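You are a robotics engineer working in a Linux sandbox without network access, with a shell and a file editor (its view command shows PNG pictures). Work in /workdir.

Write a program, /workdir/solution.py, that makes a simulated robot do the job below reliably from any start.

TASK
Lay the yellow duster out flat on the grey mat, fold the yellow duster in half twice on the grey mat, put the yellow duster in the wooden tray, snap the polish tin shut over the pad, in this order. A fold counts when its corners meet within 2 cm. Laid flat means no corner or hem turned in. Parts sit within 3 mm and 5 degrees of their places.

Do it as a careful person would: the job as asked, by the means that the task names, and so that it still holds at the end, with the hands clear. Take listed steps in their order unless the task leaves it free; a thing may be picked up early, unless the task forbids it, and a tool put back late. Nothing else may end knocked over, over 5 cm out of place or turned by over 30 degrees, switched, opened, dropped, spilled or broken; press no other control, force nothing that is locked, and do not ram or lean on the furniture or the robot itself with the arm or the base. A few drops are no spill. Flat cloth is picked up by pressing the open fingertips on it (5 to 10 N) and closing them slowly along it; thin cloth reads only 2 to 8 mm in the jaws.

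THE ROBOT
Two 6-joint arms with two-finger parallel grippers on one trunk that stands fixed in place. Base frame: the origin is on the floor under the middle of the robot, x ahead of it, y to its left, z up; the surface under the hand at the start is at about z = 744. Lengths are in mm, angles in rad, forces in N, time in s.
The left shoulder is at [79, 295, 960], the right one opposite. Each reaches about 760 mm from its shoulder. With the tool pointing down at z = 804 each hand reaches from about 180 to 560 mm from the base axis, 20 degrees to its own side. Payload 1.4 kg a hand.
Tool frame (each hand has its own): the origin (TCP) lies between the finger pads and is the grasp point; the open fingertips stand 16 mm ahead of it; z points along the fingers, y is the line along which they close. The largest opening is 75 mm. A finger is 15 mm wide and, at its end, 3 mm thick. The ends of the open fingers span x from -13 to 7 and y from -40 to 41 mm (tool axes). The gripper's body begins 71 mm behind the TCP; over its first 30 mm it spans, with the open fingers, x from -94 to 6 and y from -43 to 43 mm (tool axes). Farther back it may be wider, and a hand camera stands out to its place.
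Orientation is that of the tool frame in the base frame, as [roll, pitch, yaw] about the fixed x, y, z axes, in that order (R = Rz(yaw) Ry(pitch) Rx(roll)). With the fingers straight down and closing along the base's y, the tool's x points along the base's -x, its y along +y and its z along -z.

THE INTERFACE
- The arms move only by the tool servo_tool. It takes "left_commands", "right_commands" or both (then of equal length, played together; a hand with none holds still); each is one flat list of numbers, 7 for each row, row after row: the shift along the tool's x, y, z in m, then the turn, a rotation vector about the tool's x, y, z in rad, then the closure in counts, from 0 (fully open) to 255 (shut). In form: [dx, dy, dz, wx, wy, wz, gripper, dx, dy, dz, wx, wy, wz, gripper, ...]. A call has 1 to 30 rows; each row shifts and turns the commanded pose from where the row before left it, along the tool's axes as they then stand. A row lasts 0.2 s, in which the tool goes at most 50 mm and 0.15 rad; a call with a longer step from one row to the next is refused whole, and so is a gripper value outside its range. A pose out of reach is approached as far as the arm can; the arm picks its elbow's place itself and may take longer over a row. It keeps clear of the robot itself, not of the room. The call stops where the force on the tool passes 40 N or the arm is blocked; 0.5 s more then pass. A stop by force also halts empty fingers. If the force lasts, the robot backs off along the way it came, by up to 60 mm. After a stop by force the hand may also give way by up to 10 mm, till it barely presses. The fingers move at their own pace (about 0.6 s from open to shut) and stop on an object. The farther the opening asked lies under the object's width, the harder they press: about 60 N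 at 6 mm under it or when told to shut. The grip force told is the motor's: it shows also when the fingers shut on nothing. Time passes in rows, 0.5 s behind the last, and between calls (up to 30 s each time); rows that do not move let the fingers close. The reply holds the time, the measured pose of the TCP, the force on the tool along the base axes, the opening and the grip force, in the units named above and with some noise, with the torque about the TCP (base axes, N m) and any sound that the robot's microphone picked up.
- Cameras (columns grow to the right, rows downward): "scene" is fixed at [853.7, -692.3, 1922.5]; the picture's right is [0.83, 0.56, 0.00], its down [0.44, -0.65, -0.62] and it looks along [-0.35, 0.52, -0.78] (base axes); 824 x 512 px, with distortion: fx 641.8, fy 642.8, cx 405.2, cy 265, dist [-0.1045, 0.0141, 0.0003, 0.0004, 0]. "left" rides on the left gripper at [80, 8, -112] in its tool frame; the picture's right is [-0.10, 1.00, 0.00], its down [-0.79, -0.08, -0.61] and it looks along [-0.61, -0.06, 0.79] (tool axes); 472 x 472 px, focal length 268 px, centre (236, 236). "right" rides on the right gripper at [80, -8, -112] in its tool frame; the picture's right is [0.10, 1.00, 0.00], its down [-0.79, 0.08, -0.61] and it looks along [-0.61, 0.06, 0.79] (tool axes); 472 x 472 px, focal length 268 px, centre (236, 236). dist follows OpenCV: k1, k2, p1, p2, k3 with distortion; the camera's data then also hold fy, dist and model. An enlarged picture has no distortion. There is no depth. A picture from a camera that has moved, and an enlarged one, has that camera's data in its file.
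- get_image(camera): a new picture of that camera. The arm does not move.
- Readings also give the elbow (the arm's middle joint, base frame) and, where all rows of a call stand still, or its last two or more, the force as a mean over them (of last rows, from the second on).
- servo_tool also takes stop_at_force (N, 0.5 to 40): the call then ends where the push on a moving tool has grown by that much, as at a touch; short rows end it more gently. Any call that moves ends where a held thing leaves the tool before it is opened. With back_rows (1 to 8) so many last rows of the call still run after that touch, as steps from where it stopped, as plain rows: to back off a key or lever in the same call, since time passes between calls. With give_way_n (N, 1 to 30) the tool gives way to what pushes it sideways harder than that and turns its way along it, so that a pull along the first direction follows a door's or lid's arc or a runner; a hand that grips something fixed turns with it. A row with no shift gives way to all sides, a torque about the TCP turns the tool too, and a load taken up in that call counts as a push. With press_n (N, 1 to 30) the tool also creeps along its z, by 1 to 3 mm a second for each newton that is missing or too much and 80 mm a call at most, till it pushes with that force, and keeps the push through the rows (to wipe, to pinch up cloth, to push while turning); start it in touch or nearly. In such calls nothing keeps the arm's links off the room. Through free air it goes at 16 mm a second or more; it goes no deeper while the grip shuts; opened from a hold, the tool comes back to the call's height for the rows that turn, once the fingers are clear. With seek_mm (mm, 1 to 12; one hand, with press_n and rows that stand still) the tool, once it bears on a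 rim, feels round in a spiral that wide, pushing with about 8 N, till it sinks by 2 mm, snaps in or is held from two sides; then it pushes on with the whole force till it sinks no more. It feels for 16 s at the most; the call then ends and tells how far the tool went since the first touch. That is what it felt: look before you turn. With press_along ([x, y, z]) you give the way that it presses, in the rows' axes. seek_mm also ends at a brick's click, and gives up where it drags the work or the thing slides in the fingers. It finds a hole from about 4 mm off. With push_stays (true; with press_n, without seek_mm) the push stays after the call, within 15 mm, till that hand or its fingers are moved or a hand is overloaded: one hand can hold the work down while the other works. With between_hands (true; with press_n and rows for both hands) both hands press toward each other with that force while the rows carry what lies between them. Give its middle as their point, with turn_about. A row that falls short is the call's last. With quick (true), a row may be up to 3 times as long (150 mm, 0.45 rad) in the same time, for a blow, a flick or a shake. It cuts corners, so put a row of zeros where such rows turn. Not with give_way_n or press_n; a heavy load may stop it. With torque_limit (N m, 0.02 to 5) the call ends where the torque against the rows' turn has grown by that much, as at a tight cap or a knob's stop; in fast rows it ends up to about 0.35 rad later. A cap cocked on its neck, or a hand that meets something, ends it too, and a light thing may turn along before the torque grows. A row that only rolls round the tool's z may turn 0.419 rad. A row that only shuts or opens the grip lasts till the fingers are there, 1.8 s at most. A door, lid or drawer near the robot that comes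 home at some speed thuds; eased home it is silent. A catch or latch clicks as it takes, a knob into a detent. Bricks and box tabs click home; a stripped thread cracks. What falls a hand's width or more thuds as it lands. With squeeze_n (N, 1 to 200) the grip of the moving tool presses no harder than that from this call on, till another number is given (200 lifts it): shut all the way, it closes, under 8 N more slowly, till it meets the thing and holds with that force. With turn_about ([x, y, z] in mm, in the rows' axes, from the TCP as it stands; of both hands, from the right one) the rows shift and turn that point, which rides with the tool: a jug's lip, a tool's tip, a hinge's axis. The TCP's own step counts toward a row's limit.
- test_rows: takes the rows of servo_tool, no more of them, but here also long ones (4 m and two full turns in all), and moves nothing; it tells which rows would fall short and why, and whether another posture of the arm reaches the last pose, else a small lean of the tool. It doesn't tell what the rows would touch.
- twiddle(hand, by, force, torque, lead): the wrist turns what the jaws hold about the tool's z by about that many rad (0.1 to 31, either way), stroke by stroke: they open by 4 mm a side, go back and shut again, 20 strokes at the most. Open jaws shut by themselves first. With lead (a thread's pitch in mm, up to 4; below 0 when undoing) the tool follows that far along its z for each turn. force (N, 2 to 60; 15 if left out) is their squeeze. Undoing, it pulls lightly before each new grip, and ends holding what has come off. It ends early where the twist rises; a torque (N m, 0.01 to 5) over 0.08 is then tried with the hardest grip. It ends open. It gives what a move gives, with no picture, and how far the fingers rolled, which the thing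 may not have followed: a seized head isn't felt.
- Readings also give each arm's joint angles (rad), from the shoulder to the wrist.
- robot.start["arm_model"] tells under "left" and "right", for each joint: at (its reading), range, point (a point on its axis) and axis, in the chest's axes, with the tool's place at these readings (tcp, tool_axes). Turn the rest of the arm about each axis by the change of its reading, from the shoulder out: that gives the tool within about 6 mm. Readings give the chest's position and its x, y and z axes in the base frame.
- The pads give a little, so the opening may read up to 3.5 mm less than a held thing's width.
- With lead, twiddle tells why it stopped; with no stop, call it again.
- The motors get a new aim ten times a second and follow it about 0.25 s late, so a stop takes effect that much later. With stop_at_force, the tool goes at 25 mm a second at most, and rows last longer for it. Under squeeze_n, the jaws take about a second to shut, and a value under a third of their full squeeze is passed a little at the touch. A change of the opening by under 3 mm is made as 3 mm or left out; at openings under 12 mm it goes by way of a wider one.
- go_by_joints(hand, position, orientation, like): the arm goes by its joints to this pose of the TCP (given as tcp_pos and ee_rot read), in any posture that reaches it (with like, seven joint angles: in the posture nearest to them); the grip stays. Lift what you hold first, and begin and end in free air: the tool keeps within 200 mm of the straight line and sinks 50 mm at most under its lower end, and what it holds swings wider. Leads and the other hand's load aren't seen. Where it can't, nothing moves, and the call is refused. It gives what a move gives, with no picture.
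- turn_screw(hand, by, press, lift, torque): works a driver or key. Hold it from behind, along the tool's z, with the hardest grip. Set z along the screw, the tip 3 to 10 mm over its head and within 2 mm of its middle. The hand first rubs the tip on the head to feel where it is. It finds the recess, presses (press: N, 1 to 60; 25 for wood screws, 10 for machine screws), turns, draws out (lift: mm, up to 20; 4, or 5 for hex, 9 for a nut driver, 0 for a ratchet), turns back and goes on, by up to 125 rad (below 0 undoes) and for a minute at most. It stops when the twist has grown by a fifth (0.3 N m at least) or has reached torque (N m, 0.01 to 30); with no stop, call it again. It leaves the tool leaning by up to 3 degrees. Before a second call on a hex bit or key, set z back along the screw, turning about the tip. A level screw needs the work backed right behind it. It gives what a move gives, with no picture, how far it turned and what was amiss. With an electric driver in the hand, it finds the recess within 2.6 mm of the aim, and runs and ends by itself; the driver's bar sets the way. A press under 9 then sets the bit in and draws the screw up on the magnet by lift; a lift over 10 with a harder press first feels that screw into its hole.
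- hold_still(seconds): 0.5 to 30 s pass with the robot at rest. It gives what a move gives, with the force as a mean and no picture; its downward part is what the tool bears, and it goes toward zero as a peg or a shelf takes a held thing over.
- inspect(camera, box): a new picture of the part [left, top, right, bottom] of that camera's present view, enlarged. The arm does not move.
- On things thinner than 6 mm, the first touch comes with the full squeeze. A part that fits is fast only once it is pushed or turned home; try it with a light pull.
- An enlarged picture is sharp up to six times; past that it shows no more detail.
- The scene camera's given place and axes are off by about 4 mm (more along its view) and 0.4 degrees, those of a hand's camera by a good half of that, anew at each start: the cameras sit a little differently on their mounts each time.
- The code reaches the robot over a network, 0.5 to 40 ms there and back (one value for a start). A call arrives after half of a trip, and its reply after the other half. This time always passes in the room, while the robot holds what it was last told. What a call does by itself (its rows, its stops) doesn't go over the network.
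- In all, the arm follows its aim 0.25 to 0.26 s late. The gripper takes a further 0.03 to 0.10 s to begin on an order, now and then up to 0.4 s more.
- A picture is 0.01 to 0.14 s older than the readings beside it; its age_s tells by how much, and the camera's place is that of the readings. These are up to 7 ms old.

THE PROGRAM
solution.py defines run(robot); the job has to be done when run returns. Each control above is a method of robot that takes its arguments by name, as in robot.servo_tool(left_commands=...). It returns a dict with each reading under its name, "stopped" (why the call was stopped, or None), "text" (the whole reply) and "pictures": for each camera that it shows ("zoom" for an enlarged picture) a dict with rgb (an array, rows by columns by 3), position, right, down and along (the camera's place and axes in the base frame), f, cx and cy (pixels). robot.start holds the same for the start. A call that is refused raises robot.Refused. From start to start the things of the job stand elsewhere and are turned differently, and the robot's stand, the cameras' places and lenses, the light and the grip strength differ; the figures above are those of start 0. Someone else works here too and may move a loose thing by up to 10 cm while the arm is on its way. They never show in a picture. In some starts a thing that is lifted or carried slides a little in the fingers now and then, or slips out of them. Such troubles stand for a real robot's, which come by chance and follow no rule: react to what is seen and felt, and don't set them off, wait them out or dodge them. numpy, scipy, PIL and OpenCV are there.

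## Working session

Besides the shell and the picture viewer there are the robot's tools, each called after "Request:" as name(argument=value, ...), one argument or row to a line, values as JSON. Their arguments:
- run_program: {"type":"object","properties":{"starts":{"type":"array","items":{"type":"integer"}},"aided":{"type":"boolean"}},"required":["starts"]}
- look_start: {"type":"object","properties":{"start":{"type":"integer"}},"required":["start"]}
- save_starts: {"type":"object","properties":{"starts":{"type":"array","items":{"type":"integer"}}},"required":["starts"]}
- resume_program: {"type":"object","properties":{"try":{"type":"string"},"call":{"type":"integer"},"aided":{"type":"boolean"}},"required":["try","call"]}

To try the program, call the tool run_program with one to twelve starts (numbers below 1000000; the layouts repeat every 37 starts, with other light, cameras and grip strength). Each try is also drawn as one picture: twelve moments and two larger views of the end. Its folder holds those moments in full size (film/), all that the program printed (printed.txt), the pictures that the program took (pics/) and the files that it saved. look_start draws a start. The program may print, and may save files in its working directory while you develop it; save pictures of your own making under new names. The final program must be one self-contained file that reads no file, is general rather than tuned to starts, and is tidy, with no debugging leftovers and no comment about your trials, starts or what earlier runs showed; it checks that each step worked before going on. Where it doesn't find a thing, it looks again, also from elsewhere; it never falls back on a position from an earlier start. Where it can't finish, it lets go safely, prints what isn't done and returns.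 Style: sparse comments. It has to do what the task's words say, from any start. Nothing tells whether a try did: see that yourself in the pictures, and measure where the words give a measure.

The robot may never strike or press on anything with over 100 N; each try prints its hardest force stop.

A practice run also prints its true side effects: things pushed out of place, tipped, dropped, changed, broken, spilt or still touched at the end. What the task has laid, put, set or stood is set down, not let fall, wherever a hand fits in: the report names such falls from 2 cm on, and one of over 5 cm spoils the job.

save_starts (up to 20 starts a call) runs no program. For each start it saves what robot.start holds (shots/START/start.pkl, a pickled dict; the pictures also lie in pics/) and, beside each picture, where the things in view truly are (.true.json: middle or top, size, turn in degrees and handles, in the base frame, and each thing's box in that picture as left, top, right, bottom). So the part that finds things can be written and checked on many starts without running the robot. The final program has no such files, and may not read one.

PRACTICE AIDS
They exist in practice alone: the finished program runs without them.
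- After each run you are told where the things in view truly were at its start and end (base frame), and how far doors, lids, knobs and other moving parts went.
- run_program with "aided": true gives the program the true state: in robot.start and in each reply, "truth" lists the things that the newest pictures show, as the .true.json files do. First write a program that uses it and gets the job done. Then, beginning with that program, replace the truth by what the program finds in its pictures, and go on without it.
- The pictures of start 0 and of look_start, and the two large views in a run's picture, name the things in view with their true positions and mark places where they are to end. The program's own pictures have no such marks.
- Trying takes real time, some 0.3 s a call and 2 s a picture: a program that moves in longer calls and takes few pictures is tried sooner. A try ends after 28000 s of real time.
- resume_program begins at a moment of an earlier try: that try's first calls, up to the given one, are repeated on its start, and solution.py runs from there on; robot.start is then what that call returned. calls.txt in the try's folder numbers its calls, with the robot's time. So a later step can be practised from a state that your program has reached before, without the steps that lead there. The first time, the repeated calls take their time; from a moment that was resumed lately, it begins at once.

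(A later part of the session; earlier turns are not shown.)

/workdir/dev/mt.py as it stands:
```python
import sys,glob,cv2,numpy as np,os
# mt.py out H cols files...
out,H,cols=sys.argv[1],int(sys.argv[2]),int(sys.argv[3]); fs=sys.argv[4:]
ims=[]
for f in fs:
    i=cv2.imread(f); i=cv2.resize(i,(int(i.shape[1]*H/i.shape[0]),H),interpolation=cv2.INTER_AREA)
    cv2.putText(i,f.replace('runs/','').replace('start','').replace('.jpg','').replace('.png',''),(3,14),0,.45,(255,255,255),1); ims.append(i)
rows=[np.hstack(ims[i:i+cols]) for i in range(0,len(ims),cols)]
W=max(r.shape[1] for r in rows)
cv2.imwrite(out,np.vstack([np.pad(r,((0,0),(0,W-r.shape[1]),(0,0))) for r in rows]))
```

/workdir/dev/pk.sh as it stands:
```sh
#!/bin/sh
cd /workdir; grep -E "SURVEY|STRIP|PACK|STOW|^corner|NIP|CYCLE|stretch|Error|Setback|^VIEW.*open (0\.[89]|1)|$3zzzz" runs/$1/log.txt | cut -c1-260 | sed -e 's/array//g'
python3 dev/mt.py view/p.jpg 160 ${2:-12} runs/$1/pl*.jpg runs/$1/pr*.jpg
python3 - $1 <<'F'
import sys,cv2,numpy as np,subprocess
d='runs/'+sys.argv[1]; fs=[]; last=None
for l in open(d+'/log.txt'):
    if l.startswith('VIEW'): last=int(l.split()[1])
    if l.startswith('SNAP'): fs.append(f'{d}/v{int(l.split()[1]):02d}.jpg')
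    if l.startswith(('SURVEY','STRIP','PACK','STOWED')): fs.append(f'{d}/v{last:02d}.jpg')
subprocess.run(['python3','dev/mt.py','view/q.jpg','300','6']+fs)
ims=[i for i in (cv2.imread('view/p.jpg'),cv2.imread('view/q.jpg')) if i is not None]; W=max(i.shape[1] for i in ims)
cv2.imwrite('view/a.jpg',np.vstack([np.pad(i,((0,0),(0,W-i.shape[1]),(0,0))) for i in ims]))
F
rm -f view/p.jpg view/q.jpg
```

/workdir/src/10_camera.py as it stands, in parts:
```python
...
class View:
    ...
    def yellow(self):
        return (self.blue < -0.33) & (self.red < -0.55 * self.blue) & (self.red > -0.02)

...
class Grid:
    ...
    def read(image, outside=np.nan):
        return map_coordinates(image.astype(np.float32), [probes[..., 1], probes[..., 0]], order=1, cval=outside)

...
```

```bash
cd /workdir; dev/pk.sh 027_start0 8 "sighted|LAY|FAULT|TRAY|SNAP|uneven|"
```

```text
  sighted left 102 [-0.7  2.3 -0.5] [ 0.6 -0.2  0.3]
  sighted right 84 [-3.  -0.5  0.4] [-0.2 -0.4  0. ]
SURVEY lengths [346.7 227.6 355.8 229.8] dent 14.92 area 0.67 yaw 1.4 TRUE [[592, 66, 754], [372, 66, 746], [370, -285, 745], [591, -261, 748]] pairs [220. 220. 222. 222.] all 415 top 766.0
LAY out
  sighted left 26 [ 3.6 -1.5  1.3] [-0.3 -0.5  0.1]
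  sighted right 11 [0. 0. 0.] [0. 0. 0.]
  sighted left 27 [ 3.6 -1.5  1.3] [-0.3 -0.5  0.1]
   uneven -0.64
   uneven 0.79
NIP left => 2.2 at [409.2  56.3] err [0.2 1.5 3.2] att [ -2.9   0.  -90.5]
  sighted right 12 [0. 0. 0.] [0. 0. 0.]
   uneven -0.83
   uneven 0.64
NIP right => 3.3 at [ 408.6 -277.9] err [-0.4 -0.6 -2.8] att [ 2.9 -0.  89.6]
SNAP 5 taut corners [[525, 45, 800], [488, 46, 1086], [490, -292, 1098], [505, -291, 809]] open 0.14 top 1126.0 [ 497.1   44.5 1107.7] [ 498.5 -285.5 1110.4]
  sighted left 118 [-0.6  2.5 -0.5] [ 0.5 -0.2  0.3]
  sighted right 107 [-3.5 -0.1 -0.3] [-0.3 -0.4  0.2]
VIEW 6 #38 t=116 A=0.99 corners [[677, 56, 748], [323, 59, 745], [326, -295, 745], [674, -291, 745]] open 0.99 top 759.0
SURVEY lengths [352.6 340.9 345.8 343.8] dent 39.09 area 0.99 yaw 0.32 TRUE [[677, 56, 748], [323, 59, 745], [326, -295, 745], [674, -291, 745]] pairs [347. 354. 348. 347.] all 496 top 759.0
LAY out
  sighted left 28 [ 4.3 -0.8  1.4] [-0.3 -0.6  0.2]
  sighted right 20 [-1.9  0.1 -0.6] [-0.   0.3  0.1]
VIEW 7 #42 t=120 A=1.01 corners [[677, 56, 748], [323, 59, 745], [326, -295, 745], [674, -291, 745]] open 0.99 top 759.0
  sighted left 25 [ 4.1 -0.9  1.3] [-0.3 -0.5  0.2]
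VIEW 8 #44 t=120 A=0.43 corners [[677, 56, 748], [323, 59, 745], [326, -295, 745], [674, -291, 745]] open 0.99 top 759.0
   uneven -0.32
NIP left => 2.6 at [359.9  46.6] err [-0.2  0.1  3.7] att [ -2.9  -0.  -89.7]
  sighted right 19 [0. 0. 0.] [0. 0. 0.]
VIEW 9 #50 t=127 A=0.40 corners [[668, 61, 748], [348, 59, 745], [326, -296, 745], [674, -289, 745]] open 0.96 top 761.0
   uneven -1.05
   uneven 0.87
NIP right => 2.1 at [ 363.4 -286.2] err [-1.  -1.  -2.2] att [ 2.9  0.  90.3]
SNAP 10 taut corners [[511, 46, 800], [486, 45, 1087], [489, -292, 1098], [500, -295, 809]] open 0.12 top 1126.0 [ 500.3   43.3 1109.7] [ 499.7 -284.6 1110.5]
  sighted left 117 [-0.6  2.4 -0.7] [ 0.6 -0.1  0.3]
  sighted right 109 [-3.4  0.2 -0.4] [-0.2 -0.4  0.3]
VIEW 11 #69 t=152 A=0.95 corners [[677, 55, 748], [323, 51, 745], [321, -293, 745], [675, -294, 745]] open 0.95 top 769.0
SURVEY lengths [349.9 327.8 346.1 334.7] dent 40.66 area 0.95 yaw 0.28 TRUE [[677, 55, 748], [323, 51, 745], [321, -293, 745], [675, -294, 745]] pairs [349. 344. 344. 349.] all 498 top 769.0
LAY pair 2.98 [326.4  48.2] [ 324.3 -295.9] q 0.5 0.4 links 0.1 0.05 True
  sighted left 27 [1.5 1.8 1.3] [ 0.1 -0.2  0.2]
  sighted right 23 [-4.3 -1.6 -0.6] [-0.2  0.5 -0. ]
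VIEW 12 #73 t=156 A=0.97 corners [[677, 55, 748], [323, 51, 745], [321, -293, 745], [675, -294, 745]] open 0.95 top 769.0
   uneven 0.96
   uneven 0.66
   uneven -1.23
NIP left => 2.0 at [339.1  40.5] err [-1.7  0.2  3.7] att [ 2.3 -1.7 54.6]
   uneven -0.81
   uneven 0.84
NIP right => 1.6 at [ 335.9 -287.9] err [ 0.7  0.7 -1.9] att [ -2.2  -1.8 -50.8]
stretch 335.83 4.25
SNAP 13 taut corners [[476, 48, 815], [463, 14, 1131], [468, -320, 1142], [481, -297, 793]] open 0.12 top 1142.0 [ 478.7   14.2 1127.5] [ 478.3 -321.6 1126.7]
    raise Setback('the duster does not lie flat')
<run_path>.Setback: the duster does not lie flat[ WARN:0@0.017] global loadsave.cpp:275 findDecoder imread_('runs/027_start0/pl*.jpg'): can't open/read file: check file path/integrity
Traceback (most recent call last):
  File "/workdir/dev/mt.py", line 6, in <module>
    i=cv2.imread(f); i=cv2.resize(i,(int(i.shape[1]*H/i.shape[0]),H),interpolation=cv2.INTER_AREA)
                                         ^^^^^^^
AttributeError: 'NoneType' object has no attribute 'shape'
[ WARN:0@0.176] global loadsave.cpp:275 findDecoder imread_('view/p.jpg'): can't open/read file: check file path/integrity
```

View /workdir/view/a.jpg

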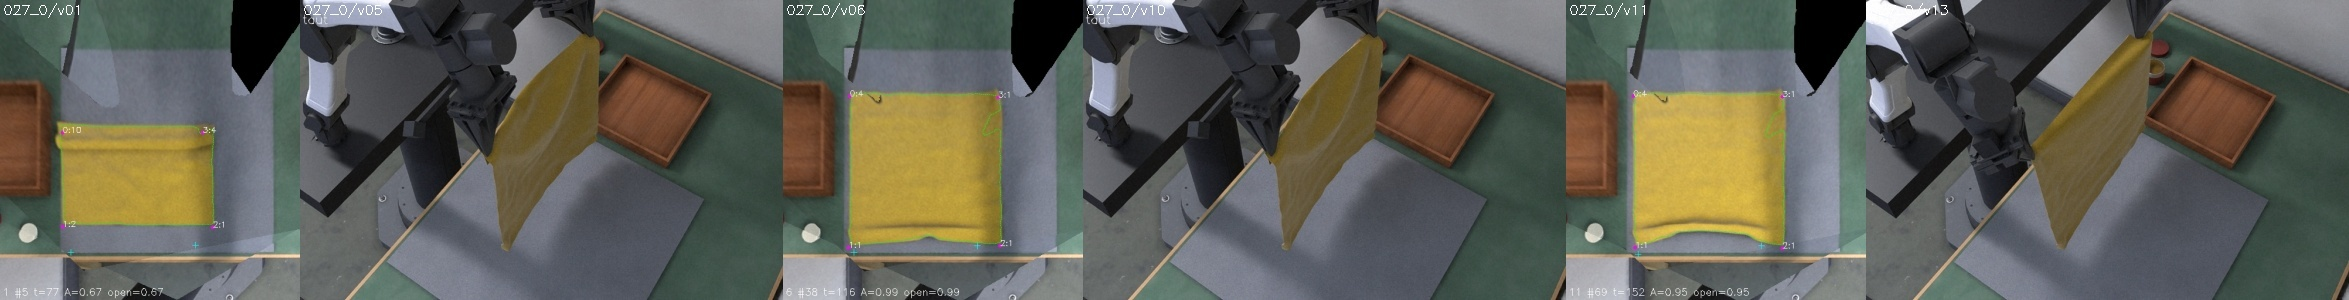

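```bash
cd /workdir; ls runs/027_start0/pics | grep png | head -40 | tr '\n' ' '; sed -n 95,108p runs/027_start0/calls.txt | tr '\n' ';'; sed -n '/SNAP 5/,/SURVEY/p' runs/027_start0/log.txt | cut -c1-200; sed -n '/SNAP 10/,/SURVEY/p' runs/027_start0/log.txt | cut -c1-200
```

```text
081_right.png 082_scene.png 084_zoom.png 085_left.png 086_right.png 089_zoom.png 090_left.png 091_right.png 092_zoom.png 093_left.png 101_zoom.png 102_right.png 113_zoom.png 123_zoom.png 124_left.png 125_right.png 128_zoom.png 129_left.png 130_right.png 131_zoom.png 132_left.png 138_zoom.png 139_right.png 149_zoom.png 159_zoom.png 160_left.png 161_right.png 163_zoom.png 164_left.png 165_right.png 185_zoom.png 95 102.5 s inspect;96 104.7 s servo_tool;97 106.6 s servo_tool;98 108.2 s servo_tool;99 109.7 s servo_tool;100 111.7 s servo_tool;101 112.6 s servo_tool;102 115.8 s servo_tool;103 115.8 s inspect;104 115.9 s get_image;105 116.1 s get_image;106 120.3 s servo_tool;107 120.4 s inspect;108 120.5 s get_image;SNAP 5 taut corners [[525, 45, 800], [488, 46, 1086], [490, -292, 1098], [505, -291, 809]] open 0.14 top 1126.0 [ 497.1   44.5 1107.7] [ 498.5 -285.5 1110.4]
  #29 servo_tool t=104.7 w=61 7 {'quick': True} l[504, 41, 893] F[-2, 1, 0] g2.1 r[504, -283, 891] F[2, 0, 1] g2.0
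  #30 servo_tool t=106.6 w=66 7  l[371, 38, 767] F[-2, 2, 0] g2.1 r[374, -286, 770] F[-2, 0, 0] g2.0
  #31 servo_tool t=108.2 w=68 5 {'press_n': 6} l[372, 38, 762] F[-2, 0, 7] g2.1
  #32 servo_tool t=109.7 w=71 5 {'press_n': 6} r[375, -285, 760] F[-1, 0, 4] g2.0
  #33 servo_tool t=111.7 w=74 7 {'press_n': 6} l[349, 37, 763] F[5, -1, 8] g46.0 r[359, -286, 761] F[5, 0, 8] g45.8
  #34 servo_tool t=112.6 w=76 2  l[338, 40, 839] F[0, 0, 0] g46.3 r[341, -287, 837] F[0, -1, -1] g46.1
  #35 servo_tool t=115.8 w=77 13  l[294, 41, 1088] F[0, 0, -2] g75.0 r[315, -240, 1081] F[0, 0, -1] g75.0
  sighted left 118 [-0.6  2.5 -0.5] [ 0.5 -0.2  0.3]
  sighted right 107 [-3.5 -0.1 -0.3] [-0.3 -0.4  0.2]
VIEW 6 #38 t=116 A=0.99 corners [[677, 56, 748], [323, 59, 745], [326, -295, 745], [674, -291, 745]] open 0.99 top 759.0
SURVEY lengths [352.6 340.9 345.8 343.8] dent 39.09 area 0.99 yaw 0.32 TRUE [[677, 56, 748], [323, 59, 745], [326, -295, 745], [674, -291, 745]] pairs [347. 354. 348. 347.] all 496 top 759.0
SNAP 10 taut corners [[511, 46, 800], [486, 45, 1087], [489, -292, 1098], [500, -295, 809]] open 0.12 top 1126.0 [ 500.3   43.3 1109.7] [ 499.7 -284.6 1110.5]
  #60 servo_tool t=140.5 w=119 7 {'quick': True} l[499, 46, 893] F[-4, 2, -1] g2.6 r[505, -288, 892] F[-1, 1, 0] g2.0
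  #61 servo_tool t=142.4 w=124 7  l[371, 33, 766] F[-1, 1, 1] g2.6 r[372, -280, 767] F[-1, 0, 0] g2.0
  #62 servo_tool t=144.0 w=128 5 {'press_n': 6} l[371, 32, 762] F[-1, 1, 8] g2.6
  #63 servo_tool t=145.5 w=131 5 {'press_n': 6} r[372, -280, 759] F[-2, 2, 13] g2.0
  #64 servo_tool t=147.5 w=135 7 {'press_n': 6} l[350, 32, 763] F[4, -1, 7] g45.5 r[355, -282, 761] F[3, 0, 7] g45.8
  #65 servo_tool t=148.4 w=137 2  l[340, 35, 838] F[0, 0, -2] g45.8 r[339, -280, 836] F[0, 0, -1] g46.1
  #66 servo_tool t=151.6 w=138 13  l[289, 39, 1089] F[0, -1, -2] g74.6 r[315, -243, 1080] F[-1, 0, -1] g72.8
  sighted left 117 [-0.6  2.4 -0.7] [ 0.6 -0.1  0.3]
  sighted right 109 [-3.4  0.2 -0.4] [-0.2 -0.4  0.3]
VIEW 11 #69 t=152 A=0.95 corners [[677, 55, 748], [323, 51, 745], [321, -293, 745], [675, -294, 745]] open 0.95 top 769.0
SURVEY lengths [349.9 327.8 346.1 334.7] dent 40.66 area 0.95 yaw 0.28 TRUE [[677, 55, 748], [323, 51, 745], [321, -293, 745], [675, -294, 745]] pairs [349. 344. 344. 349.] all 498 top 769.0
```

```bash
cd /workdir/runs/027_start0/pics; python3 ../../../dev/mt.py ../../../view/b.jpg 560 3 123_zoom.png 124_left.png 125_right.png 159_zoom.png 160_left.png 161_right.png
```

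```text
(no output)
```

View /workdir/view/b.jpg

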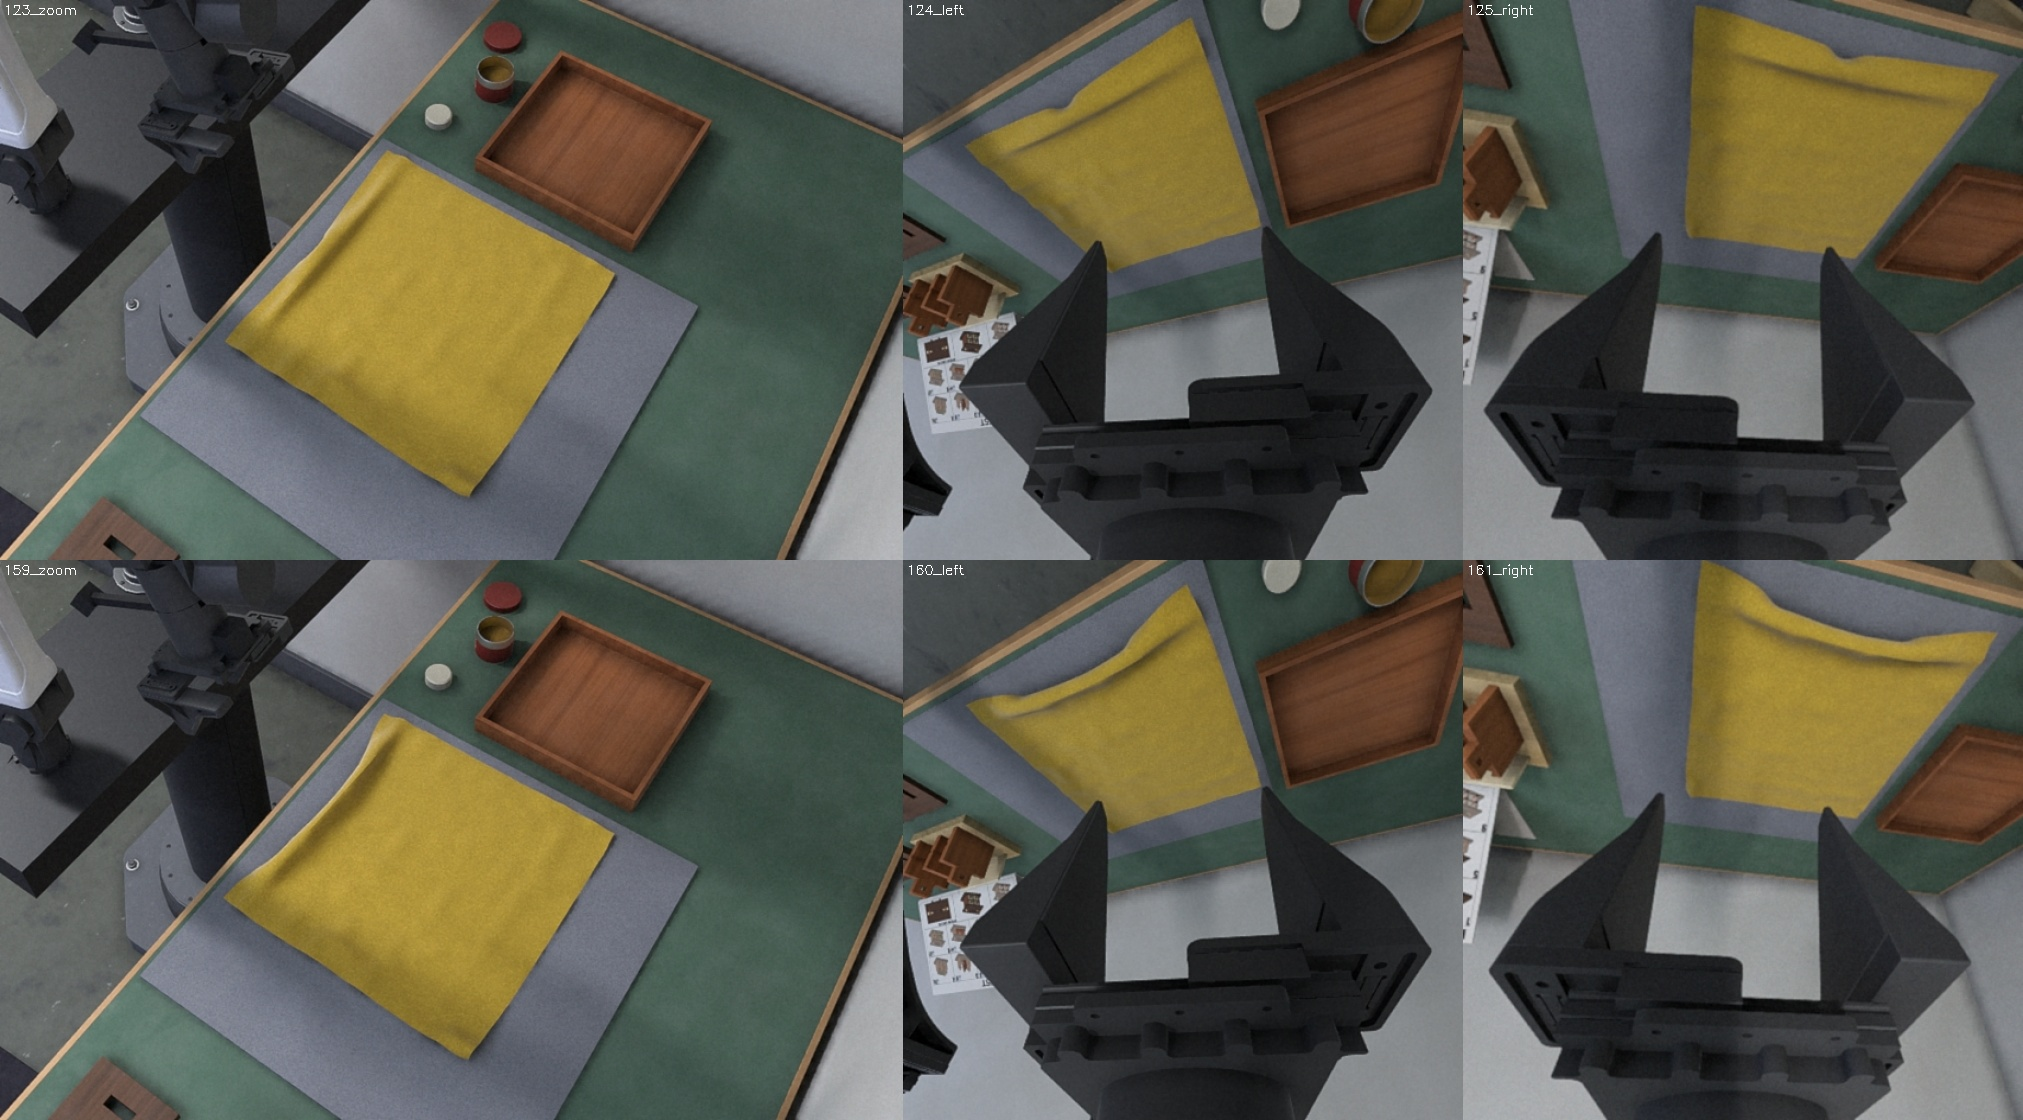

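```bash
cd /workdir; cat > dev/t20.py <<'E'
import sys,glob,json,cv2,numpy as np
exec(open('src/00_geometry.py').read()+open('src/10_camera.py').read())
def load(f):
    d=json.load(open(f.replace('.png','.json'))); d=d.get('camera',d) if isinstance(d.get('camera'),dict) else d
    d['rgb']=cv2.imread(f)[...,::-1]; return d
class V(View):
    def __init__(s,f):
        s.rgb=cv2.imread(f)[...,::-1]
        logs = np.log(cv2.GaussianBlur(s.rgb.astype(np.float32), (0, 0), 0.8) + 4)
        s.red, s.blue, s.light = logs[..., 0] - logs[..., 1], logs[..., 2] - logs[..., 1], logs[..., 1]
v=V('runs/027_start0/pics/124_left.png')
for p in ((170,215),(160,200),(150,190),(175,222),(200,150),(320,8)): print(p,v.rgb[p[1],p[0]],round(float(v.red[p[1],p[0]]),2),round(float(v.blue[p[1],p[0]]),2))
import matplotlib
E
python3 dev/t20.py 2>&1 | head; sed -i '$d' dev/t20.py
cat >> dev/t20.py <<'E'
fs=[f for s in (0,1,2,3,4,8,9,11,16,22,31,33) for f in sorted(glob.glob(f'runs/018_start{s}/pics/*_[lr]*.png'))[14:40:9]]
ims=[]
for f in fs:
    v=V(f); im=v.rgb[:300,:,::-1].copy(); y=v.yellow()[:300]
    weak=((v.blue<-0.25)&(v.red>-0.1)&(v.red<-0.55*v.blue))[:300]
    im[weak&~y]=(255,0,255); ims.append(cv2.resize(im,(354,225),interpolation=cv2.INTER_AREA))
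cv2.imwrite('view/b.jpg',np.vstack([np.hstack(ims[i:i+6]) for i in range(0,len(ims)-5,6)]))
E
python3 dev/t20.py >/dev/null
```

```text
(170, 215) [59 53 31] 0.09 -0.42
(160, 200) [117 101  53] 0.14 -0.62
(150, 190) [121 104  49] 0.15 -0.71
(175, 222) [94 77 29] 0.18 -0.89
(200, 150) [143 121  51] 0.16 -0.82
(320, 8) [137 138 132] -0.01 -0.05
Traceback (most recent call last):
  File "/workdir/dev/t20.py", line 13, in <module>
    import matplotlib
ModuleNotFoundError: No module named 'matplotlib'
```

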